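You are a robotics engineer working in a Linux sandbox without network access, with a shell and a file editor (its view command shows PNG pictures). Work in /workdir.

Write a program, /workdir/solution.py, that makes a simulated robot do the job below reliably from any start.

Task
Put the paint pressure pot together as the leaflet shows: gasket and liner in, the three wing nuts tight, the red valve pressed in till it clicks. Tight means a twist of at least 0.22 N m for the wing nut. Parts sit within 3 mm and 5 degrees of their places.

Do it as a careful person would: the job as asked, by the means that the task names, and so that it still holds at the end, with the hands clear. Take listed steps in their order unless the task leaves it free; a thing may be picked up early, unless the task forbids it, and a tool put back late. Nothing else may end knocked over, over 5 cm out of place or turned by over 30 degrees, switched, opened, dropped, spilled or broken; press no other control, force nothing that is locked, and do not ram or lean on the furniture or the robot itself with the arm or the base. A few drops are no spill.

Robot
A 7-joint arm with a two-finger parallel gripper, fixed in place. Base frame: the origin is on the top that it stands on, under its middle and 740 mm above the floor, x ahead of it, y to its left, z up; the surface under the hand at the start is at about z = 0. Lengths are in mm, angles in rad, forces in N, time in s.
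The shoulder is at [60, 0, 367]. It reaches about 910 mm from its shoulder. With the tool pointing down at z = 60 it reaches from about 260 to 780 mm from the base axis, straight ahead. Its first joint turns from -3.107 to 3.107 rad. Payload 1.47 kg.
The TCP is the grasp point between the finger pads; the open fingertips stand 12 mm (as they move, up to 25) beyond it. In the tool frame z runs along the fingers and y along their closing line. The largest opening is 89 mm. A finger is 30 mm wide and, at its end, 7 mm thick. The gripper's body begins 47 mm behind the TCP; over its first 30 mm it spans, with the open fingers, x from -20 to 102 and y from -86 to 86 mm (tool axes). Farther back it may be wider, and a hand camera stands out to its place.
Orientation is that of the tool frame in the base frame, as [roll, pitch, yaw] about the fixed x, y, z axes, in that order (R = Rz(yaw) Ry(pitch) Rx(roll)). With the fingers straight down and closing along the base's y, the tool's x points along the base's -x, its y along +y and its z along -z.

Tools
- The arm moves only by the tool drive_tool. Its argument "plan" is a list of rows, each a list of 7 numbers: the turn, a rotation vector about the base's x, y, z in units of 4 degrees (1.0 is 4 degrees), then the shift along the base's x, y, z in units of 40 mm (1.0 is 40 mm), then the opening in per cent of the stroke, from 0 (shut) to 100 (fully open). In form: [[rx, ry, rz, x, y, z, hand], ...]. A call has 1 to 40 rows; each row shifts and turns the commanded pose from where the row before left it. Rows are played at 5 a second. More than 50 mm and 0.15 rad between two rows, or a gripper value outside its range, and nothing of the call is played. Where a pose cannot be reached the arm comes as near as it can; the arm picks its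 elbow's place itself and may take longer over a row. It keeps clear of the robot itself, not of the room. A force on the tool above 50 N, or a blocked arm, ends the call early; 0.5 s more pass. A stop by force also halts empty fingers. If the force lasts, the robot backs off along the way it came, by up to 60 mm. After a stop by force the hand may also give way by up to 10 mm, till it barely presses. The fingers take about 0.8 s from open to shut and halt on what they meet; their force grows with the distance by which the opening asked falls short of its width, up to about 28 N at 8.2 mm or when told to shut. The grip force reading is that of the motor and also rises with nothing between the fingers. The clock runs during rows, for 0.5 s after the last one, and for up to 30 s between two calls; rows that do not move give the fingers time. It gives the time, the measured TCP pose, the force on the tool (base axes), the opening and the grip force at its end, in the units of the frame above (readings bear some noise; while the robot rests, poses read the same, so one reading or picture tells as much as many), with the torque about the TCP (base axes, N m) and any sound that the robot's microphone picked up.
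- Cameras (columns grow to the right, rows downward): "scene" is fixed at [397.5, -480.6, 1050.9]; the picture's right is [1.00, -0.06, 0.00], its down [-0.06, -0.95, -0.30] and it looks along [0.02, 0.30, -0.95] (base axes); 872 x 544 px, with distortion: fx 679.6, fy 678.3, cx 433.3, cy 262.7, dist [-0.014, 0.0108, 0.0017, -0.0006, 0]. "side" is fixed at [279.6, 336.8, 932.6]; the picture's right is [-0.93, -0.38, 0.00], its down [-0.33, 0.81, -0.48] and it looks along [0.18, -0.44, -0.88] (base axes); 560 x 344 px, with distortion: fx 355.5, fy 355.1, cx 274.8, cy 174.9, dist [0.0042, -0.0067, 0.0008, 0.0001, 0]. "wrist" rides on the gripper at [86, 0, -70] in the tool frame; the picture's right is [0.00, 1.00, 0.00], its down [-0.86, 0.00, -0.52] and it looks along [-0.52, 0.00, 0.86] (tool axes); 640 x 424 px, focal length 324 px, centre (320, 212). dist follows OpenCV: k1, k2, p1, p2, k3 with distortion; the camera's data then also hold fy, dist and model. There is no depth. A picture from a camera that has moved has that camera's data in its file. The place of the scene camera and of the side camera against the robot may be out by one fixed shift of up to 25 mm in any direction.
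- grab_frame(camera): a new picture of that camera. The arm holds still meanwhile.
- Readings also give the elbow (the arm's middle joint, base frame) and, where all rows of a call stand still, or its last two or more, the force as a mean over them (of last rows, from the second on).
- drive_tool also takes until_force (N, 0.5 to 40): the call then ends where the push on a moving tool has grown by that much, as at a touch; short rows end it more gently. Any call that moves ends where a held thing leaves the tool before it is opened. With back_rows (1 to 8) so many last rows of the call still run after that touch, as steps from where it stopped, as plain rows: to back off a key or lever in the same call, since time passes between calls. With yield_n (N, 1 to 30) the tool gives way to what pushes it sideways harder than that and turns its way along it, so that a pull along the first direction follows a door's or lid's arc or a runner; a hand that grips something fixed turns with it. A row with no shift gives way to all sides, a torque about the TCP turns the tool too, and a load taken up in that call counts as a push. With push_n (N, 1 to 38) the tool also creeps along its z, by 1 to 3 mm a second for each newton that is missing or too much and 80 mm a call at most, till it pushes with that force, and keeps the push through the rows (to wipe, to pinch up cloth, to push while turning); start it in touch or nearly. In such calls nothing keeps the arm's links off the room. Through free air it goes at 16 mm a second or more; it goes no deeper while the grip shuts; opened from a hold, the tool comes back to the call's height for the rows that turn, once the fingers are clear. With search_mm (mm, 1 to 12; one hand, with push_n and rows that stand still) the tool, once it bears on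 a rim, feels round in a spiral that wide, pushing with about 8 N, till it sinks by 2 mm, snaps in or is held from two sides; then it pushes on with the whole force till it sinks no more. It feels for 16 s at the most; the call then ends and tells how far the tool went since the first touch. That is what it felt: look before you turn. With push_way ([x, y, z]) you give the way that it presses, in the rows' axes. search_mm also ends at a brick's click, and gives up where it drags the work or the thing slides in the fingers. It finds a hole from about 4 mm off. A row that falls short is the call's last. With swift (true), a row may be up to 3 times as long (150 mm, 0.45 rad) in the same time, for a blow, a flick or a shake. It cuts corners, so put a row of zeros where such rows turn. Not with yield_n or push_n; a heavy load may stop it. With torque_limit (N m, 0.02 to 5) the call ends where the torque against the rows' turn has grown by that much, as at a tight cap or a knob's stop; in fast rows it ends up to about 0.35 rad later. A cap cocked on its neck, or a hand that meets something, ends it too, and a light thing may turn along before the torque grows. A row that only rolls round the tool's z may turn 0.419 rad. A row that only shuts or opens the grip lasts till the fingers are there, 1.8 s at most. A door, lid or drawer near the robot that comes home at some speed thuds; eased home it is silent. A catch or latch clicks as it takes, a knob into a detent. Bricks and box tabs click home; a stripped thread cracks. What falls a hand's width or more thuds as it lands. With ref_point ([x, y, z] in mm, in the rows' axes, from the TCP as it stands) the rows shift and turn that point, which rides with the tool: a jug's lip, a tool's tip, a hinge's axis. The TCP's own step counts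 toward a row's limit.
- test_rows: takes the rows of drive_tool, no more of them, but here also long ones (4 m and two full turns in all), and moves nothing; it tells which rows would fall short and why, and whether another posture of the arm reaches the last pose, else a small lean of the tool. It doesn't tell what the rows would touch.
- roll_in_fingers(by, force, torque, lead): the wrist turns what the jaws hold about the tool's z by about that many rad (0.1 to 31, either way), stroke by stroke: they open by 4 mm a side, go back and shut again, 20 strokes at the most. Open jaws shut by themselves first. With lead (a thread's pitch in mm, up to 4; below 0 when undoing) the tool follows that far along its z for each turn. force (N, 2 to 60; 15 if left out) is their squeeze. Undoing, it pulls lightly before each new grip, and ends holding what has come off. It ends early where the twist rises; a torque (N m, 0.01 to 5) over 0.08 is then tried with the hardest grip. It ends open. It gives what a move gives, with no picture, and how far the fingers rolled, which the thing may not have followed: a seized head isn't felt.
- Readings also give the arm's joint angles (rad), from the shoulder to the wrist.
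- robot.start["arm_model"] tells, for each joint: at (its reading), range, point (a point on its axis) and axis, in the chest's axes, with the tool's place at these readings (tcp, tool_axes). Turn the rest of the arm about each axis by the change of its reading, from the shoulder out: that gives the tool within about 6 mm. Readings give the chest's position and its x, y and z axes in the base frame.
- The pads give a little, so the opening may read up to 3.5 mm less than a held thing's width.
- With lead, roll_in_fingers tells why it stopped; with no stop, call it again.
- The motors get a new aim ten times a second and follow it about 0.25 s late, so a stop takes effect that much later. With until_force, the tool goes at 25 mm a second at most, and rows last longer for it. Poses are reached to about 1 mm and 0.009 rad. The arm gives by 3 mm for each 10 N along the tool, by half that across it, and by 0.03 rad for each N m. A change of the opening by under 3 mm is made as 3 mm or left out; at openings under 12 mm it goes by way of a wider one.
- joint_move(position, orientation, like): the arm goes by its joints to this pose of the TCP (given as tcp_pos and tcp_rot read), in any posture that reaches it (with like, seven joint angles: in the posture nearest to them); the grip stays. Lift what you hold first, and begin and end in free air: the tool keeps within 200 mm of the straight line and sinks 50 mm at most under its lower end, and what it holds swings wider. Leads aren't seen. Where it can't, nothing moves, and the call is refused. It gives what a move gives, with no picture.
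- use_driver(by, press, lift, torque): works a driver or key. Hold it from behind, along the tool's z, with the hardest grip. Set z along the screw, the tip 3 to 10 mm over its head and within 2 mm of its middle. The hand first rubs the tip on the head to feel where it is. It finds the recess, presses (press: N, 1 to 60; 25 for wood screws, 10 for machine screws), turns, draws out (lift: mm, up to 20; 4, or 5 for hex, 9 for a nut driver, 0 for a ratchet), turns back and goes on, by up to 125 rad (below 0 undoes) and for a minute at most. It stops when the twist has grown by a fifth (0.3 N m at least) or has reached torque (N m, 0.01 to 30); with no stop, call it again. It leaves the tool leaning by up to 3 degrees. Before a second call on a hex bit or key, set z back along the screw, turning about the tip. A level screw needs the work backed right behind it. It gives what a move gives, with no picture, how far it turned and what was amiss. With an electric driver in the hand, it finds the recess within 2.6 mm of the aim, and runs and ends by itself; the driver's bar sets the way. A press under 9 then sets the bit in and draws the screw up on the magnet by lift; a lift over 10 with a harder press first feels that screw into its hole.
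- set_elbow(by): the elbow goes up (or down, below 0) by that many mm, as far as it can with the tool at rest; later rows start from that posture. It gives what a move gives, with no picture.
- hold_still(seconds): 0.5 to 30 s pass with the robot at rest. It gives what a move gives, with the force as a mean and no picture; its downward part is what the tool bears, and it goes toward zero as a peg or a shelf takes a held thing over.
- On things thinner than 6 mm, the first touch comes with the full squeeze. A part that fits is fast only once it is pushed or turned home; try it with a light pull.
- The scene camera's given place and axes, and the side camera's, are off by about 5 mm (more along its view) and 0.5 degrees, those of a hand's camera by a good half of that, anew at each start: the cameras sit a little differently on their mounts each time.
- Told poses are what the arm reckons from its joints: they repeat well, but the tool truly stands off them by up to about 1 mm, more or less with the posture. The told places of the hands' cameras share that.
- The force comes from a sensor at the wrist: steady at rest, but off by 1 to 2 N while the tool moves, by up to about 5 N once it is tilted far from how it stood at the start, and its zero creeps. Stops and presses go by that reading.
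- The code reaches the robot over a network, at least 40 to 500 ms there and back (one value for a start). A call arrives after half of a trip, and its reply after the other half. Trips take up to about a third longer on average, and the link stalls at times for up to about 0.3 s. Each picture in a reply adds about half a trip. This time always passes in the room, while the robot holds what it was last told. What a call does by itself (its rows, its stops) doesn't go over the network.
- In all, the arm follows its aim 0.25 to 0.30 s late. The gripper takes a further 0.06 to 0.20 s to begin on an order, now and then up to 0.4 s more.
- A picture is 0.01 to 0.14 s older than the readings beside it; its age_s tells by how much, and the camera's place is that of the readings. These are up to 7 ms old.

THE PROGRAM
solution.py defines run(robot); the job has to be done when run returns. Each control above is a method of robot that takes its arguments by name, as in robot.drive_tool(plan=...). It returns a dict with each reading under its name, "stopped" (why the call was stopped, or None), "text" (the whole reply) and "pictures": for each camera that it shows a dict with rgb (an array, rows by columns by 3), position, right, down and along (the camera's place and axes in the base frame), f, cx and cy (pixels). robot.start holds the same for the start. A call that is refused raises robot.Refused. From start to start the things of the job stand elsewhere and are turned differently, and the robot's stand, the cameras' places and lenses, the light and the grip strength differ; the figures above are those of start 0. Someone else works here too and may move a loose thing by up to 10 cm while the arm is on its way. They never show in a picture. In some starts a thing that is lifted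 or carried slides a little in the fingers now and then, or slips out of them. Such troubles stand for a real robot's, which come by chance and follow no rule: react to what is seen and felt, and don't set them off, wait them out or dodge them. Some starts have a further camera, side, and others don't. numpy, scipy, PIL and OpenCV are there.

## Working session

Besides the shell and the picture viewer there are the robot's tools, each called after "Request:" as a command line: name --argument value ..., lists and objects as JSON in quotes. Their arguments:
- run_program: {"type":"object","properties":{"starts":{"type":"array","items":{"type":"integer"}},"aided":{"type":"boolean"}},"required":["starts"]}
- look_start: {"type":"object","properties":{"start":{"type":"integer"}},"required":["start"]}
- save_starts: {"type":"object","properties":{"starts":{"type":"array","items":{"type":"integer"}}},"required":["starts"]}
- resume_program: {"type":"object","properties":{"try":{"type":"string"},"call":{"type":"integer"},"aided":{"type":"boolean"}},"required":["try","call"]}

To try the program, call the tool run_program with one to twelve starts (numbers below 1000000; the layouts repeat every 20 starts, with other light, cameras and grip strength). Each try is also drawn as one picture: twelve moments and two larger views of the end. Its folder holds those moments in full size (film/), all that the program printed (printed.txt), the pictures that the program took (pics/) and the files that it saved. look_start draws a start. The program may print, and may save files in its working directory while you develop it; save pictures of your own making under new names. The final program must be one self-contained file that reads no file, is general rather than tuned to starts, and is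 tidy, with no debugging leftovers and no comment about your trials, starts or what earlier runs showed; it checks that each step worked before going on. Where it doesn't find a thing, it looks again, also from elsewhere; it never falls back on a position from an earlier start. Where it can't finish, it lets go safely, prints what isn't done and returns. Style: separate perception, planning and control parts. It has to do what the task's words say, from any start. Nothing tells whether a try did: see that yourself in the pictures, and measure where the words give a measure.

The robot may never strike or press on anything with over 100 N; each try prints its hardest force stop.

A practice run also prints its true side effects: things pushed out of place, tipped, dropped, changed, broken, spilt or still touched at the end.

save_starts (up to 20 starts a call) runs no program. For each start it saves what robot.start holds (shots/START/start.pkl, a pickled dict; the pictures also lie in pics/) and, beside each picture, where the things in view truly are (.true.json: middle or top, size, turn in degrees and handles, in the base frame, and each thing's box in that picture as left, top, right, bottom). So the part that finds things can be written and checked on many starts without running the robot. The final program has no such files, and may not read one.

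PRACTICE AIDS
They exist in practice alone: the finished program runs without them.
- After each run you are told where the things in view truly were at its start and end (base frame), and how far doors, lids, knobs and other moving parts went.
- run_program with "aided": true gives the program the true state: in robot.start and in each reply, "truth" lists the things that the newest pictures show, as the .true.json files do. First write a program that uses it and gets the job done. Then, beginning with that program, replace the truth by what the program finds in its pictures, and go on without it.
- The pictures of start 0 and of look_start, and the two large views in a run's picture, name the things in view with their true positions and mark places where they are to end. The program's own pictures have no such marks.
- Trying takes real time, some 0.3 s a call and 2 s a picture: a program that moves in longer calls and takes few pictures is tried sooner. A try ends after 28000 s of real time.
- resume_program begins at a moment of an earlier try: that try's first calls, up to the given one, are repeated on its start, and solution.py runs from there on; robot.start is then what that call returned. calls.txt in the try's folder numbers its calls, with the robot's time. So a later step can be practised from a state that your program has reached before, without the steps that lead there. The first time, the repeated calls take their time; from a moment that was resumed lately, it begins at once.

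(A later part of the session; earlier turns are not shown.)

```bash
cd /workdir && ls && ls src dev runs tmp | head -120 && wc -l src/*.py dev/*.py
```

```text
dev
pics
runs
shots
solution.py
src
start0
tmp
dev:
all.sh
collect.py
data.py
explib.py
m1.py
m2.py
meas.py
mont.py
shapes_old.py
showshots.py
t_survey.py
truths.py

runs:
002_start1
004_start0
005_start12
006_start20
006_start21
006_start22
006_start23
006_start24
006_start25
006_start26
006_start27
006_start28
006_start29
007_start30
007_start31
007_start33
007_start34
007_start35
007_start36
007_start37
007_start38
007_start39
008_start0
009_start0
010_start0
011_start0
012_start0
013_start0
014_start0
015_start0
016_start0
017_start0

src:
00_head.py
10_shapes.py
15_hand.py
20_see.py

tmp:
a.jpg
b.jpg
c.py
c2.py
col.npy
d.py
fix.pkl
o1
o2
v.py
v2.py
  120 src/00_head.py
  262 src/10_shapes.py
   18 src/15_hand.py
  321 src/20_see.py
  109 dev/collect.py
   35 dev/data.py
   74 dev/explib.py
   14 dev/m1.py
   59 dev/m2.py
  133 dev/meas.py
   15 dev/mont.py
  171 dev/shapes_old.py
    6 dev/showshots.py
   18 dev/t_survey.py
   12 dev/truths.py
 1367 total
```

```bash
cd /workdir && cat src/00_head.py src/10_shapes.py src/15_hand.py
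```

```text
"""Assembles the paint pressure pot: gasket, liner, lid, three wing nuts, relief valve.

The file has five parts: geometry and part models, perception, planning, control, and the job.
Lengths are in mm, angles in rad, forces in N; a pose is a 4 x 4 matrix in the base frame.
"""
import functools
import itertools
from dataclasses import dataclass

import cv2
import numpy as np
from scipy import ndimage
from scipy.spatial.transform import Rotation

# ======================================================================================
# Geometry
# ======================================================================================

DEG = np.pi / 180
EX, EY, EZ = np.eye(3)


def unit(v):
    v = np.asarray(v, float)
    return v / np.maximum(np.linalg.norm(v, axis=-1, keepdims=True), 1e-9)


def norm(v):
    return np.linalg.norm(v, axis=-1)


def wrap(angle, period=2 * np.pi):
    return (angle + period / 2) % period - period / 2


def heading(angle):
    return np.array([np.cos(angle), np.sin(angle), 0.0])


def rot(vector):
    return cv2.Rodrigues(np.asarray(vector, float))[0]


def rotvec(matrix):
    return Rotation.from_matrix(matrix).as_rotvec()


def angle_between(a, b):
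    return np.arccos(np.clip(np.sum(unit(a) * unit(b), axis=-1), -1, 1))


def swing(a, b):
    """The smallest rotation that turns direction a into direction b."""
    axis = np.cross(a, b)
    if norm(axis) < 1e-6:
        axis = np.cross(a, EX if abs(a[0]) < 0.9 else EY)
    return rot(unit(axis) * angle_between(a, b))


def pose(position=(0, 0, 0), rotation=None):
    matrix = np.eye(4)
    matrix[:3, 3] = position
    if rotation is not None:
        matrix[:3, :3] = rotation
    return matrix


def spin(angle):
    return pose(rotation=rot(EZ * angle))


def inverse(frame):
    return pose(-frame[:3, :3].T @ frame[:3, 3], frame[:3, :3].T)


def apply(frame, points):
    return np.asarray(points) @ frame[:3, :3].T + frame[:3, 3]


def shifted(frame, shift):
    return pose(frame[:3, 3] + shift, frame[:3, :3])


def turned(frame, rotation, pivot):
    """The frame after a rotation about a point, both given in the frame's parent."""
    return pose(pivot - rotation @ pivot, rotation) @ frame


def between(a, b, share):
    turn = rotvec(b[:3, :3] @ a[:3, :3].T)
    return pose(a[:3, 3] + share * (b[:3, 3] - a[:3, 3]), rot(share * turn) @ a[:3, :3])


def gap(a, b):
    """Distance and angle between two poses."""
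    return norm(a[:3, 3] - b[:3, 3]), norm(rotvec(a[:3, :3] @ b[:3, :3].T))


def tilt(frame):
    return angle_between(frame[:3, 2], EZ)


def grid(*axes):
    return np.stack(np.meshgrid(*axes, indexing="ij"), -1).reshape(-1, len(axes))


def fractions(length, step):
    count = max(1, int(round(length / step)))
    return (np.arange(count) + 0.5) / count


def spread(index, count):
    """So many entries, taken evenly from a list of indices."""
    return index[np.arange(count) * len(index) // count] if len(index) else np.zeros(count, int)


def thinned(points, cell):
    return points[np.unique(np.rint(points / cell), axis=0, return_index=True)[1]]


# ======================================================================================
# Models of the things on the bench
# ======================================================================================

MAT, WOOD, BLUE, RED, BRASS, GREY, BLACK, PRINT = range(8)
EDGE_SAMPLES, FACE_SAMPLES, RIM_SAMPLES = 80, 25, 25


def polygon_distance(corners, points):
    """Signed distance of plane points from a polygon, below 0 inside."""
    x, y = points[:, 0], points[:, 1]
    nearest, inside = np.full(len(x), np.inf, np.float32), np.zeros(len(x), bool)
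    for (ax, ay), (bx, by) in zip(corners.tolist(), np.roll(corners, -1, 0).tolist()):
        dx, dy = bx - ax, by - ay
        t = np.clip(((x - ax) * dx + (y - ay) * dy) / (dx * dx + dy * dy), 0, 1)
        nearest = np.minimum(nearest, (x - ax - t * dx) ** 2 + (y - ay - t * dy) ** 2)
        if dy:
            inside ^= ((ay > y) != (by > y)) & (x < ax + (y - ay) * dx / dy)
    return np.sqrt(nearest) * np.where(inside, -1, 1)


class Solid:
    """A plane outline (anticlockwise) swept into a body of one colour.

    edges() yields rows of point, tangent, the two faces' normals and whether they form a crease;
    faces() yields rows of point and normal.
    """

    def __init__(self, outline, colour, frame=None):
        self.outline, self.colour = np.array(outline, float), colour
        self.frame = np.eye(4) if frame is None else frame
        self.sides = np.roll(self.outline, -1, 0) - self.outline
        self.normals = unit(self.sides[:, ::-1] * [1, -1])
        self.creases = angle_between(self.normals, np.roll(self.normals, 1, 0)) > 50 * DEG


class Lathe(Solid):
    """An outline of (radius, height) turned about z."""

    def distance(self, points):
        return polygon_distance(self.outline, np.c_[np.hypot(points[:, 0], points[:, 1]), points[:, 2]])

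    @staticmethod
    def _at(pair, angle):
        return pair[0] * np.cos(angle), pair[0] * np.sin(angle), pair[1]

    def edges(self, step):
        at, half = self._at, np.pi / 48
        for i, (corner, side, normal) in enumerate(zip(self.outline, self.sides, self.normals)):
            if corner[0] > 0:
                for a in 2 * np.pi * fractions(max(2 * np.pi * corner[0], 14 * step), step):
                    yield (*at(corner, a), -np.sin(a), np.cos(a), 0, *at(self.normals[i - 1], a), *at(normal, a),
                           self.creases[i])
            if side[1] and corner[0] + side[0] / 2 > 0:
                for t, a in itertools.product(fractions(norm(side), step), np.arange(48) * 2 * half):
                    yield (*at(corner + t * side, a), *at((-normal[1], normal[0]), a), *at(normal, a - half),
                           *at(normal, a + half), False)

    def faces(self, step):
        for corner, side, normal in zip(self.outline, self.sides, self.normals):
            for point in corner + np.outer(fractions(norm(side), step), side):
                if point[0] > 0:
                    for a in 2 * np.pi * fractions(2 * np.pi * point[0], step):
                        yield *self._at(point, a), *self._at(normal, a)


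class Prism(Solid):
    """An outline of (x, z) drawn out evenly to both sides along y."""

    def __init__(self, outline, width, colour, frame=None):
        super().__init__(outline, colour, frame)
        self.half = width / 2

    def distance(self, points):
        a, b = polygon_distance(self.outline, points[:, [0, 2]]), np.abs(points[:, 1]) - self.half
        return np.hypot(np.maximum(a, 0), np.maximum(b, 0)) + np.minimum(np.maximum(a, b), 0)

    def _across(self, step):
        return self.half * (2 * fractions(2 * self.half, step) - 1)

    def edges(self, step):
        for i, (corner, side, (nx, nz)) in enumerate(zip(self.outline, self.sides, self.normals)):
            mx, mz = self.normals[i - 1]
            for y in self._across(step):
                yield corner[0], y, corner[1], 0, 1, 0, mx, 0, mz, nx, 0, nz, self.creases[i]
            for (x, z), sign in itertools.product(corner + np.outer(fractions(norm(side), step), side), (-1, 1)):
                yield x, sign * self.half, z, -nz, 0, nx, nx, 0, nz, 0, sign, 0, True

    def faces(self, step):
        for corner, side, (nx, nz) in zip(self.outline, self.sides, self.normals):
            for t, y in itertools.product(fractions(norm(side), step), self._across(step)):
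                yield corner[0] + t * side[0], y, corner[1] + t * side[1], nx, 0, nz
        low, size = self.outline.min(0), np.ptp(self.outline, axis=0)
        flat = low + size * grid(fractions(size[0], step), fractions(size[1], step))
        for (x, z), sign in itertools.product(flat[polygon_distance(self.outline, flat) < 0], (-1, 1)):
            yield x, sign * self.half, z, 0, sign, 0


def tube(inner, outer, bottom, top, colour, frame=None):
    return Lathe([(inner, bottom), (outer, bottom), (outer, top), (inner, top)], colour, frame)


def block(x0, x1, width, bottom, top, colour, frame=None):
    return Prism([(x0, bottom), (x1, bottom), (x1, top), (x0, top)], width, colour, frame)


class Model:
    """A rigid thing: samples of its edges and faces, and a grid of distances from it.

    Its own z is its axis, and it looks the same after a turn by `period` about it (0: any turn).
    `tilts` are the angles of that axis from the vertical at which it may come to rest.
    """

    def __init__(self, name, solids, period, step, tilts=()):
        self.name, self.solids, self.step = name, solids, step
        self.period, self.tilts, self.colour = period * DEG, np.array(tilts) * DEG, solids[0].colour
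        edges = np.vstack([self._placed(solid, solid.edges(step), 3) for solid in solids])
        faces = [self._placed(solid, solid.faces(1.5 * step), 1) for solid in solids]
        self.points, self.tangents, self.left, self.right = (edges[:, i:i + 3] for i in (0, 3, 6, 9))
        self.crease = edges[:, 12] > 0
        self.skin, self.skin_normals = np.hsplit(np.vstack(faces), 2)
        self.skin_colours = np.concatenate([np.full(len(f), solid.colour) for f, solid in zip(faces, solids)])
        self.hull = thinned(np.vstack([self.points[self.crease], self.skin]), 2 * step)
        coloured = self.skin[self.skin_colours == self.colour]
        self.patch_middle, self.patch = coloured.mean(0), np.sqrt(coloured.var(0).sum())
        self.low, self.high = self.points.min(0), self.points.max(0)
        self.middle = EZ * (self.low[2] + self.high[2]) / 2
        self.radius = norm(self.points - self.middle).max()
        self.cell = 0.4 * step
        self.origin = self.low - 10 * self.cell
        axes = [np.arange(a, b + 10 * self.cell, self.cell) for a, b in zip(self.origin, self.high)]
        self.field = self._exact_distance(grid(*axes), solids).reshape([len(a) for a in axes])
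        self._templates = {}

    @staticmethod
    def _exact_distance(points, solids):
        each = (solid.distance(apply(inverse(solid.frame), points).astype(np.float32)) for solid in solids)
        return functools.reduce(np.minimum, each, np.full(len(points), np.inf)).astype(np.float32)

    def _placed(self, solid, rows, directions):
        """A solid's samples in the model's frame, less those buried in the other solids."""
        rows = np.array(list(rows), float)
        rows[:, :3] = apply(solid.frame, rows[:, :3])
        for i in range(3, 3 + 3 * directions, 3):
            rows[:, i:i + 3] = rows[:, i:i + 3] @ solid.frame[:3, :3].T
        return rows[self._exact_distance(rows[:, :3], [s for s in self.solids if s is not solid]) > -0.05]

    def distance(self, points):
        cells = (points - self.origin) / self.cell
        within = np.clip(cells, 0, np.array(self.field.shape) - 1)
        near = ndimage.map_coordinates(self.field, within.T, order=1)
        beyond = norm(cells - within) * self.cell
        return np.where(beyond > 0, np.sqrt(near ** 2 + beyond ** 2 + 18 * self.cell * beyond), near)

    def _hides(self, points, eye):
        """Whether the model stands between each of the points and the eye (all in its frame)."""
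        starts = ((points - self.origin) / self.cell + 0.5).astype(np.float32).T
        rays, hidden = unit(eye - points).astype(np.float32).T, np.zeros(len(points), bool)
        gone, live = np.full(len(points), 2, np.float32), np.arange(len(points))
        while len(live):
            cells = (starts[:, live] + gone[live] * rays[:, live]).astype(np.intp)
            room = self.field.ravel()[np.ravel_multi_index(cells, self.field.shape, mode="clip")] / self.cell
            hidden[live] = room < -0.2
            gone[live] += np.maximum(room, 1)
            live = live[(room >= -0.2) & (gone[live] < 2 * self.radius / self.cell)]
        return hidden

    def visible_edges(self, eye):
        sight = eye - self.points
        left, right = np.sum(sight * self.left, 1) > 0, np.sum(sight * self.right, 1) > 0
        index = np.flatnonzero((left != right) | (left & self.crease))
        lifted = self.points[index] + 0.7 * self.cell * unit(self.left[index] + self.right[index])
        return index[~self._hides(lifted, eye)]

    def visible_skin(self, eye):
        index = np.flatnonzero(np.sum(unit(eye - self.skin) * self.skin_normals, 1) > 0.4)
        return index[~self._hides(self.skin[index] + 0.7 * self.cell * self.skin_normals[index], eye)]

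    def template(self, direction):
        """Rows of point, tangent and colour as seen from about that direction: edges, faces, and a rim around."""
        if direction not in self._templates:
            eye = self.middle + unit(direction) * (250 + 2 * self.radius)
            edges, skin = spread(self.visible_edges(eye), EDGE_SAMPLES), spread(self.visible_skin(eye), FACE_SAMPLES)
            rays = unit(self.points[edges] - eye)
            aside = 0.2 * self.radius * unit(np.cross(rays, self.tangents[edges]))
            rim = np.vstack([self.points[edges] + aside, self.points[edges] - aside])
            behind = eye + unit(rim - eye) * (norm(eye - self.middle) + self.radius)
            rim = rim[spread(np.flatnonzero(~self._hides(behind, eye)), RIM_SAMPLES)]
            self._templates[direction] = np.vstack([
                np.c_[self.points[edges], self.tangents[edges], np.zeros(len(edges))],
                np.c_[self.skin[skin], self.skin_normals[skin], self.skin_colours[skin]],
                np.c_[rim, unit(rim), np.full(len(rim), self.colour)]]).astype(np.float32)
        return self._templates[direction]

    def rotations(self, tilts, step):
        """Rotations, about `step` apart, that give the axis these tilts."""
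        spins = self.period * fractions(self.period, step)
        return np.array([rot(heading(2 * np.pi * share) * angle) @ rot(EZ * turn) for angle in tilts
                         for share in fractions(2 * np.pi * np.sin(angle), step) for turn in spins])

    def resting(self, rotation):
        """The pose with this rotation that has the middle over the origin and the lowest point level with it."""
        x, y, _ = -rotation @ self.middle
        return pose((x, y, -(self.hull @ rotation[2]).min()), rotation)


@dataclass(eq=False)
class Thing:
    """A model at a pose, with the share (0 to 1) to which the pictures bore that out."""
    model: Model
    pose: np.ndarray
    support: float = 0.0

    @property
    def middle(self):
        return apply(self.pose, self.model.middle)

    @property
    def hull(self):
        return apply(self.pose, self.model.hull)

    def distance(self, points):
        return self.model.distance(apply(inverse(self.pose), points))


STUD_CIRCLE, STUD_TOP, LUG_HEIGHT, PITCH = 58.0, 135.5, 21.9, 1.25
SPOKES = [spin(angle * DEG) for angle in (90, 210, 330)]
STUDS = [spoke @ pose((STUD_CIRCLE, 0, 0)) for spoke in SPOKES]
WING = [(8.98, 0.3), (18.2, 11.7), (18.3, 19.6), (14.7, 21.8), (10.2, 20.7), (7.65, 12.6)]
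LID_STAND = pose((0, 38, 77.6))

POT = Model("pot", [
    Lathe([(0, 0), (70, 0), (70, 12.5), (36, 12.5), (36, 84), (49, 84), (49, 91.7), (31, 91.7), (31, 17), (0, 17)],
          BLUE),
    Lathe([(31, 91.7), (33.3, 91.7), (31.1, 95.8)], GREY),
    *(block(45, 66.7, 17.5, 85, 90.5, BLUE, spoke) for spoke in SPOKES),
    *(tube(0, 3.8, 90.5, STUD_TOP, GREY, stud) for stud in STUDS)], 120, 3.5)
GASKET = Model("gasket", [tube(33.9, 48, 0, 4.4, BLACK)], 0, 3, (10, 20, 30, 45))
LINER = Model("liner", [Lathe([(0, 0), (29.05, 0), (29.05, 90.5), (26.3, 90.5), (26.3, 3), (0, 3)], GREY)],
              0, 3, (12, 25, 80, 90, 100, 168, 180))
LID = Model("lid", [
    Lathe([(0, 18.8), (31.7, 18.8), (31.7, 0), (48, 0), (48, 5.9), (35, 5.9), (35, 18.9), (13, 23.5), (13, 38),
           (0, 38)], GREY),
    tube(5.5, 12.9, 38, 49.9, BRASS),
    tube(0, 3.45, -65, 18.8, GREY),
    *(block(33, 50, 11.7, 6, 16.6, GREY, spoke) for spoke in SPOKES),
    *(tube(4.4, 10.5, 0, LUG_HEIGHT, GREY, stud) for stud in STUDS)], 120, 3.5, range(15, 181, 15))
NUT = Model("wing nut", [tube(4, 9, 0, 12.8, GREY), Prism(WING, 3.5, GREY), Prism(WING, 3.5, GREY, spin(np.pi))],
            180, 1.5, (15, 30, 90))
VALVE = Model("valve", [
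    Lathe([(0, 23), (9.8, 23), (9.8, 37.5), (7.5, 39.8), (0, 39.8)], RED),
    Lathe([(0, 0), (3.46, 0), (3.46, 10.4), (8.9, 10.4), (8.9, 23), (0, 23)], BRASS)], 0, 1.5, (15, 45, 70, 90, 110))
LID_BOARD = Model("lid board", [
    block(-99.5, 99.5, 219, 0, 8, WOOD), block(-15, 15, 30, 8, 21, WOOD, pose((83, -5, 0))),
    tube(30.6, 42, -69.6, 0, GREY, LID_STAND)], 360, 5)
GASKET_BOARD = Model("gasket board", [
    block(-84.5, 84.5, 199, 0, 8, WOOD),
    *(block(x - 3.8, x + 3.8, 99.5, 8, 17, WOOD, pose((0, -45.7, 0))) for x in (-22, 22))], 360, 5)
LEAFLET = Model("leaflet", [Prism([(-97.2, 4.5), (70, 0), (54.8, 264.5)], 421, PRINT, spin(np.pi / 2))], 360, 12)
ROBOT_FOOT = Model("robot's foot", [
    block(-140, 130, 340, 55, 100, BLACK, pose((0, 40, 0))), tube(0, 130, 0, 55, GREY),
    tube(0, 63, 100, 300, GREY, pose((60, 0, 0)))], 360, 10)


# ---- the robot's hand, in the tool frame ----

STROKE, FINGER_WIDTH = 89.0, 31.0
CAMERA = pose((86, 0, -70), np.array([[0, 1, 0], [-0.8558, 0, -0.5173], [-0.5173, 0, 0.8558]]).T)


def fingertip(opening):
    """How far the fingertips stand beyond the TCP; the fingers ride on swinging links."""
    return np.sqrt(55 ** 2 - (opening / 2 - 9) ** 2) - 29.8


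def finger_boxes(opening):
    """Both fingers as boxes, each given by its ranges in x, y and z."""
    tip, pad, half = fingertip(opening), opening / 2, FINGER_WIDTH / 2
    return [((-half, half), sorted((side * pad, side * (pad + thickness))), (tip - rear, tip - front))
            for side in (-1, 1) for thickness, front, rear in ((7.5, 0, 17), (11.5, 17, 39), (20, 39, 50), (42, 50, 75))]
```

```bash
cd /workdir && cat src/20_see.py
```

```text
# ======================================================================================
# Perception
# ======================================================================================

DIRECTIONS = 8
SURE = 0.62
MAT_TINT = np.float32([-0.21, -0.12])
FREE = (30, 30, 30, 0.5, 0.5, 0.5)
LEVEL = (30, 30, 0.05, 1e-4, 1e-4, 0.5)


class Camera:
    """What is learnt about the hand camera: the error of its told place, and the mat's colour in it."""

    def __init__(self):
        self.error, self.mat = np.eye(4), None

    def learn_mat(self, views):
        tints = np.vstack([view.tint[::4, ::4].reshape(-1, 2) for view in views])
        self.mat = np.median(tints[(tints[:, 0] < -0.08) & (tints[:, 1] < 0.05)], 0)


class View:
    """One picture of the hand camera."""

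    def __init__(self, picture, camera, tool, opening):
        axes = Rotation.from_matrix(np.c_[picture["right"], picture["down"], picture["along"]]).as_matrix()
        self.told, self.camera, self.tool, self.opening = pose(picture["position"], axes), camera, tool, opening
        self.focal, self.centre = picture["f"], np.array([picture["cx"], picture["cy"]]) - 0.5
        self.image = cv2.GaussianBlur(picture["rgb"].astype(np.float32), (0, 0), 0.7)
        self.size = np.array(self.image.shape[1::-1])

    @property
    def frame(self):
        return self.told @ self.camera.error

    @property
    def eye(self):
        return self.frame[:3, 3]

    @property
    def tint(self):
        """Red and blue against green, as logarithms."""
        logs = np.log(self.image + 8)
        return logs[..., ::2] - logs[..., 1:2]

    def project(self, points):
        local = apply(inverse(self.frame), points)
        depth = np.maximum(local[..., 2], 10)
        return local[..., :2] * (self.focal / depth)[..., None] + self.centre, depth

    def shows(self, point, radius=0):
        pixel, depth = self.project(point)
        return depth > radius + 10 and np.all(np.abs(pixel - self.centre) < self.size / 2 + radius * self.focal / depth)

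    def colours(self):
        """For each colour, the pixels that may be of it."""
        red, blue = np.moveaxis(self.tint - self.camera.mat + MAT_TINT, -1, 0)
        light = self.image[..., 1]
        neutral = (np.abs(red + 0.025) < 0.1) & (np.abs(blue + 0.02) < 0.1)
        kinds = {MAT: np.hypot(red - MAT_TINT[0], blue - MAT_TINT[1]) < 0.07,
                 WOOD: (np.abs(red - 0.24) < 0.14) & (np.abs(blue + 0.4) < 0.26),
                 BLUE: (red < -0.05) & (blue > 0.04),
                 RED: (red > 0.3) & (red + blue > 0.2),
                 BRASS: (red < 0.7) & (blue < -0.35 - np.maximum(red, 0)),
                 GREY: neutral | (light > 240),
                 BLACK: neutral & (light < 0.9 * np.median(light[::4, ::4]))}
        inked = (cv2.morphologyEx(light, cv2.MORPH_BLACKHAT, np.ones((7, 7))) > 0.15 * light + 5).astype(np.float32)
        kinds[PRINT] = (kinds[GREY] | kinds[BLUE]) & (cv2.blur(inked, (41, 41)) > 0.02)
        return np.dstack([kinds[colour] for colour in sorted(kinds)])

    def misfit(self):
        """Per pixel, the distance (quarter pixels) from an edge of each direction, then 0 or 255 for each colour."""
        dx, dy = (cv2.Sobel(self.image, -1, *order, scale=1 / 8) for order in ((1, 0), (0, 1)))
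        xx, yy, xy = (cv2.GaussianBlur((a * b).sum(-1), (3, 3), 0.6) for a, b in ((dx, dx), (dy, dy), (dx, dy)))
        strength, across = np.sqrt(np.hypot(xx - yy, 2 * xy)), np.arctan2(2 * xy, xx - yy) / 2
        floor = 1.2 + 2.5 * np.median(strength[::3, ::3])
        ridge = cv2.Canny(*((32 * strength * part(across)).astype(np.int16) for part in (np.cos, np.sin)),
                          32 * floor, 48 * floor, L2gradient=True) > 0
        strength, across = strength[ridge], across[ridge]
        planes, cross = [], cv2.getStructuringElement(cv2.MORPH_CROSS, (3, 3))
        for i in range(DIRECTIONS):
            off = np.abs(wrap(across - i * np.pi / DIRECTIONS, np.pi))
            plane = np.full(ridge.shape, 255, np.uint8)
            plane[ridge] = np.where(off < 22 * DEG, np.clip(6 - 2 * strength / floor, 0, 4), 255)
            for _ in range(24):
                plane = cv2.min(plane, cv2.min(cv2.add(cv2.erode(plane, cross), 4), cv2.add(cv2.erode(plane, None), 6)))
            planes.append(plane)
        return np.dstack(planes + [np.where(self.colours, 0, 255).astype(np.uint8)])

    def cover(self, things):
        """Per pixel, the depth behind which these things or the fingers hide whatever is there."""
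        depths = np.full(self.size[::-1], 1e6, np.float32)
        for thing in things:
            pixels, depth = self.project(apply(thing.pose, thing.model.skin[thing.model.skin_colours != WOOD]))
            inside = np.all((pixels >= 0) & (pixels <= self.size - 1), 1) & (depth > 40)
            if inside.any():
                dots, (x, y) = np.full_like(depths, 1e6), np.rint(pixels[inside]).astype(int).T
                np.minimum.at(dots, (y, x), depth[inside] + 2 * thing.model.step)
                width = int(0.75 * thing.model.step * self.focal / np.percentile(depth[inside], 10) + 1)
                depths = np.minimum(depths, cv2.erode(dots, np.ones((2 * width + 1,) * 2, np.uint8)))
        for box in finger_boxes(self.opening):
            corners = grid(*box)
            for part in (corners, corners[4:]):
                pixels, depth = self.project(apply(self.tool, part))
                mask = cv2.fillConvexPoly(np.zeros(depths.shape, np.uint8), cv2.convexHull(pixels.astype(np.int32)), 1)
                np.minimum(depths, depth.max(), out=depths, where=cv2.dilate(mask, None, iterations=3) > 0)
        return depths

    def unhidden(self, cover, pixels, depth):
        x, y = np.moveaxis(np.clip(np.rint(pixels), 0, self.size - 1).astype(int), -1, 0)
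        return np.all((pixels > 3) & (pixels < self.size - 4), -1) & (depth < cover[y, x])

    def normals(self, points, tangents):
        along = unit(self.project(points + 0.1 * tangents)[0] - self.project(points)[0])
        return along[..., ::-1] * [1, -1]

    def nearest_edges(self, pixels, normals, reach):
        """How far along each normal the likeliest edge lies, and a weight for it."""
        steps, profile = np.arange(-reach - 1, reach + 1.01, 0.5), 0
        line = (pixels[:, None] + steps[:, None] * normals[:, None]).astype(np.float32)
        for aside in (-0.7, 0.7):
            beside = line + (aside * normals[:, None, ::-1] * [1, -1]).astype(np.float32)
            profile = profile + cv2.remap(self.image, beside, None, cv2.INTER_CUBIC, borderMode=cv2.BORDER_REPLICATE)
        slope, steps = norm(profile[:, 2:] - profile[:, :-2]) / 2, steps[2:-2]
        before, here, after = slope[:, :-2], slope[:, 1:-1], slope[:, 2:]
        merit = ((here >= before) & (here > after) & (here > 4)) * np.sqrt(here) * np.exp(-1.5 * (steps / reach) ** 2)
        best = np.arange(len(pixels)), merit.argmax(1)
        before, here, after = before[best], here[best], after[best]
        offsets = steps[best[1]] + 0.25 * (before - after) / np.minimum(before - 2 * here + after, -1e-6)
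        return offsets * (merit[best] > 0), np.minimum(1, here / 15) * (merit[best] > 0)


def direction_planes(normals):
    return np.rint(np.arctan2(normals[..., 1], normals[..., 0]) * DIRECTIONS / np.pi).astype(int) % DIRECTIONS


class Finder:
    """Fits models to a set of views in which some other things are already known."""

    def __init__(self, views, known):
        self.views, self.known = [(view, view.cover(known)) for view in views], known

    def _showing(self, model, middle):
        return [(view, cover) for view, cover in self.views if view.shows(middle, model.radius / 3)]

    @staticmethod
    def _edges(model, frame, view, cover):
        index = model.visible_edges(apply(inverse(frame), view.eye))
        return index[view.unhidden(cover, *view.project(apply(frame, model.points[index])))]

    def support(self, model, frame):
        """The share of the model's edges and colours that the views bear out at this pose."""
        found, sought = np.zeros(2), np.array([15.0, 3.0])
        for view, cover in self._showing(model, apply(frame, model.middle)):
            index = self._edges(model, frame, view, cover)
            points = apply(frame, model.points[index])
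            x, y = np.rint(view.project(points)[0]).astype(int).T
            planes = direction_planes(view.normals(points, model.tangents[index] @ frame[:3, :3].T))
            edges = np.clip(1.5 - view.misfit[y, x, planes] / 8, 0, 1)
            index = model.visible_skin(apply(inverse(frame), view.eye))
            pixels, depth = view.project(apply(frame, model.skin[index]))
            seen = view.unhidden(cover, pixels, depth)
            x, y = np.rint(pixels[seen]).astype(int).T
            colours = view.colours[y, x, model.skin_colours[index[seen]]]
            found += edges.sum(), colours.sum()
            sought += len(edges), len(colours)
        self.parts = found / sought
        edges, colours = found / sought
        return edges * min(1.0, 0.4 + colours)

    def refine(self, model, start, reach, slack=FREE, calibrate=False):
        """Draws the model's edges onto the pictures' from up to `reach` mm off.

        `slack` is how far the pose may stray, in shift and turn; with `calibrate` the camera's error is fitted too.
        """
        frame, views = start, self._showing(model, apply(start, model.middle))
        stiffness = 4 / np.r_[slack, np.repeat([4, 0.008], 3) * (1 if calibrate else 1e-5)] ** 2
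        for turn, share in enumerate((1, 1, 0.7, 0.5, 0.3, 0.15, 0, 0)):
            if turn % 3 == 0:
                samples = [self._edges(model, frame, view, cover) for view, cover in views]
            rows = [self._equations(model, frame, view, index, share * reach)
                    for (view, _), index in zip(views, samples) if len(index)]
            if not rows:
                return Thing(model, start)
            rows, camera, middle = np.vstack(rows), views[0][0].camera, apply(frame, model.middle)
            jacobian, (offsets, weights, scales), change = rows[:, :12], rows[:, 12:].T, np.zeros(12)
            strayed = np.r_[middle - apply(start, model.middle), rotvec(frame[:3, :3] @ start[:3, :3].T),
                            calibrate * camera.error[:3, 3], calibrate * rotvec(camera.error[:3, :3])]
            for _ in range(4):
                weighted = jacobian.T * weights / (1 + ((offsets - jacobian @ change) / scales) ** 2)
                change = np.linalg.solve(weighted @ jacobian + np.diag(stiffness),
                                         weighted @ offsets - stiffness * strayed)
            frame = shifted(turned(frame, rot(change[3:6]), middle), change[:3])
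            if calibrate:
                camera.error = camera.error @ pose(change[6:9], rot(change[9:]))
        return Thing(model, frame, self.support(model, frame))

    @staticmethod
    def _equations(model, frame, view, index, reach):
        """Per edge sample: its motion across the edge with the pose and with the camera, offset, weight, scale."""
        points = apply(frame, model.points[index])
        pixels, depth = view.project(points)
        normals = view.normals(points, model.tangents[index] @ frame[:3, :3].T)
        reach = np.clip(np.rint(reach * view.focal / depth.mean()), 2, 16)
        offsets, weights = view.nearest_edges(pixels, normals, reach)
        local = apply(inverse(view.frame), points)
        pull = np.c_[normals, -np.sum(normals * local[:, :2], 1) / depth] * (view.focal / depth)[:, None]
        shift = pull @ view.frame[:3, :3].T
        return np.c_[shift, np.cross(points - apply(frame, model.middle), shift), -pull, -np.cross(local, pull),
                     offsets, weights, np.full(len(index), reach / 4)]

    def _colour_peaks(self, model, region, height, count):
        """The places in a region (x and y ranges) where the views agree on a patch of the model's colour."""
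        axes = [np.arange(low, high, model.patch / 4) for low, high in region]
        places = grid(*axes, [height])
        total, weight = np.zeros(len(places)), np.full(len(places), 0.5)
        for view, cover in self.views:
            pixels, depth = view.project(places)
            seen = np.flatnonzero(np.all((pixels > 0) & (pixels < view.size), 1))
            free, shares = cover > 1e5, []
            sums = cv2.integral(np.dstack([view.colours[..., model.colour] & free, free]).astype(np.uint8))
            for scale in (1.1, 2.4):
                half = (scale * model.patch * view.focal / depth[seen])[:, None]
                (x0, y0), (x1, y1) = (np.clip(pixels[seen] + 1 + d, 0, view.size).astype(int).T for d in (-half, half))
                shares.append((sums[y1, x1] - sums[y0, x1] - sums[y1, x0] + sums[y0, x0]) / (2 * half) ** 2)
            (inner, open_inner), (outer, open_outer) = shares[0].T, shares[1].T
            excess = inner / (open_inner + 0.05) - 1.5 * outer / (open_outer + 0.05)
            total[seen] += open_inner * np.sqrt(np.maximum(excess, 0))
            weight[seen] += open_inner
        merit = (total / weight).reshape(len(axes[0]), -1)
        peaks = np.flatnonzero((merit == ndimage.maximum_filter(merit, 9)) & (merit > 0.08))
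        return places[peaks[np.argsort(-merit.ravel()[peaks])][:count]] * [1, 1, 0]

    def _evidence(self, model, frames, shifts, tolerance):
        """How strongly the views speak for each of the poses (columns) under each of the shifts (rows)."""
        total, middles = np.zeros((len(shifts), len(frames))), frames[:, :3] @ np.r_[model.middle, 1]
        middle, axes = middles.mean(0), frames[:, :3, :3].transpose(0, 2, 1)
        for view, cover in self._showing(model, middle):
            directions = np.rint(4 * unit(np.einsum("nij,nj->ni", axes, view.eye - middles))).astype(int)
            samples = np.array([model.template(tuple(d)) for d in directions.tolist()])
            points = samples[..., :3] @ axes + frames[:, None, :3, 3]
            planes = direction_planes(view.normals(points, samples[..., 3:6] @ axes))
            planes[:, EDGE_SAMPLES:] = DIRECTIONS + samples[:, EDGE_SAMPLES:, 6]
            pixel, depth = view.project(middle)
            pixels = np.clip(np.rint(view.project(points)[0]), -200, view.size + 200).astype(int)
            moves = np.clip(np.rint(view.project(middle + shifts)[0] - pixel), -200, 200).astype(int)
            low, high = pixels.min((0, 1)) + moves.min(0), pixels.max((0, 1)) + moves.max(0) + 1
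            (x0, y0), (x1, y1) = np.clip(low, 0, view.size), np.clip(high, 0, view.size)
            if x0 == x1 or y0 == y1:
                continue
            worth = 100 * np.clip(1 - np.arange(256) / 4 / min(1.5 + tolerance * view.focal / depth, 24), 0, 1) - 25
            table = np.zeros((*(high - low)[::-1], view.misfit.shape[2]), np.int8)
            table[y0 - low[1]:y1 - low[1], x0 - low[0]:x1 - low[0]] = (
                cv2.LUT(view.misfit[y0:y1, x0:x1], worth.astype(np.int8)) * (cover[y0:y1, x0:x1, None] > depth))
            strides = np.array([1, table.shape[1]]) * table.shape[2]
            index = (pixels - low) @ strides + planes
            for row, move in zip(total, moves @ strides):
                found = table.take(index + move)
                row += found[:, :-RIM_SAMPLES].sum(1, dtype=np.int16) - found[:, -RIM_SAMPLES:].sum(1, dtype=np.int16)
        return total

    def _guesses(self, model, frames, span, lifts, count):
        """The best few unlike poses among these, each tried at the lifts and shifted sideways by up to `span`."""
        aside = np.linspace(-span, span, 13)
        shifts = grid(aside, aside, lifts)
        evidence, guesses = self._evidence(model, frames, shifts, span / 4), []
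        frames, evidence = frames.copy(), np.c_[evidence.max(0), shifts[evidence.argmax(0)]]
        frames[:, :3, 3] += evidence[:, 1:]
        while len(frames) and len(guesses) < count:
            best = evidence[:, 0].argmax()
            guesses.append((evidence[best, 0] * 0.9 ** len(guesses), frames[best]))
            unlike = mismatch(model, frames, frames[best]) > 0.35 * model.radius
            frames, evidence = frames[unlike], evidence[unlike]
        return guesses

    def find(self, model, region, lifts=(0,), tilts=(0,), peaks=0, wanted=1):
        """Distinct fits of the model in a region, the best first; its lowest point is at about one of the lifts.

        It is sought at so many patches of its colour, or with no number given, all over the region.
        """
        resting = np.array([model.resting(r) for r in model.rotations(tilts, (10 if len(tilts) == 1 else 17) * DEG)])
        if peaks:
            height = np.median(lifts) + np.median(resting[:, 2] @ np.r_[model.patch_middle, 1])
            places = self._colour_peaks(model, region, height, peaks)
        else:
            places = grid(*(low + (high - low) * fractions(high - low, model.radius) for low, high in region), [0])
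        guesses = [guess for place in places
                   for guess in self._guesses(model, pose(place) @ resting, 0.6 * model.radius, lifts, 6)]
        fits, slack = [], FREE if len(model.tilts) else LEVEL
        for _, guess in sorted(guesses, key=lambda guess: -guess[0])[:8 * wanted]:
            middle, sure = apply(guess, model.middle), [fit for fit in fits if fit.support > SURE]
            if len(sure) < wanted and all(norm(middle - fit.middle) > model.radius for fit in sure):
                nearby = pose(middle * [1, 1, 0]) @ resting
                nearby = nearby[turn_between(model, nearby, guess) < 22 * DEG]
                (_, guess), = self._guesses(model, nearby, 0.25 * model.radius, lifts, 1)
                fit = self.refine(model, guess, model.radius / 7, slack)
                fits += [] if self._clashes(fit) else [fit]
        fits.sort(key=lambda fit: -fit.support)
        return [fit for i, fit in enumerate(fits) if all(norm(fit.middle - f.middle) > model.radius for f in fits[:i])]

    def _clashes(self, fit):
        core = apply(fit.pose, fit.model.skin - 0.5 * fit.model.step * fit.model.skin_normals)
        return any(np.mean(thing.distance(core) < 0) > 0.3 for thing in self.known)


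def turn_between(model, frames, frame):
    """The angle between each of some poses and another one, given the model's symmetry."""
    r = frame[:3, :3].T @ frames[..., :3, :3]
    twist = np.arctan2(r[..., 1, 0] - r[..., 0, 1], r[..., 0, 0] + r[..., 1, 1])
    return np.hypot(np.arccos(np.clip(r[..., 2, 2], -1, 1)), wrap(twist, model.period) if model.period else 0)


def mismatch(model, frames, frame):
    """About how far the model's outline at each of some poses lies from that at another one."""
    shift = norm((frames - frame) @ np.r_[model.middle, 1])
    return np.hypot(shift, 0.7 * model.radius * turn_between(model, frames, frame))
```

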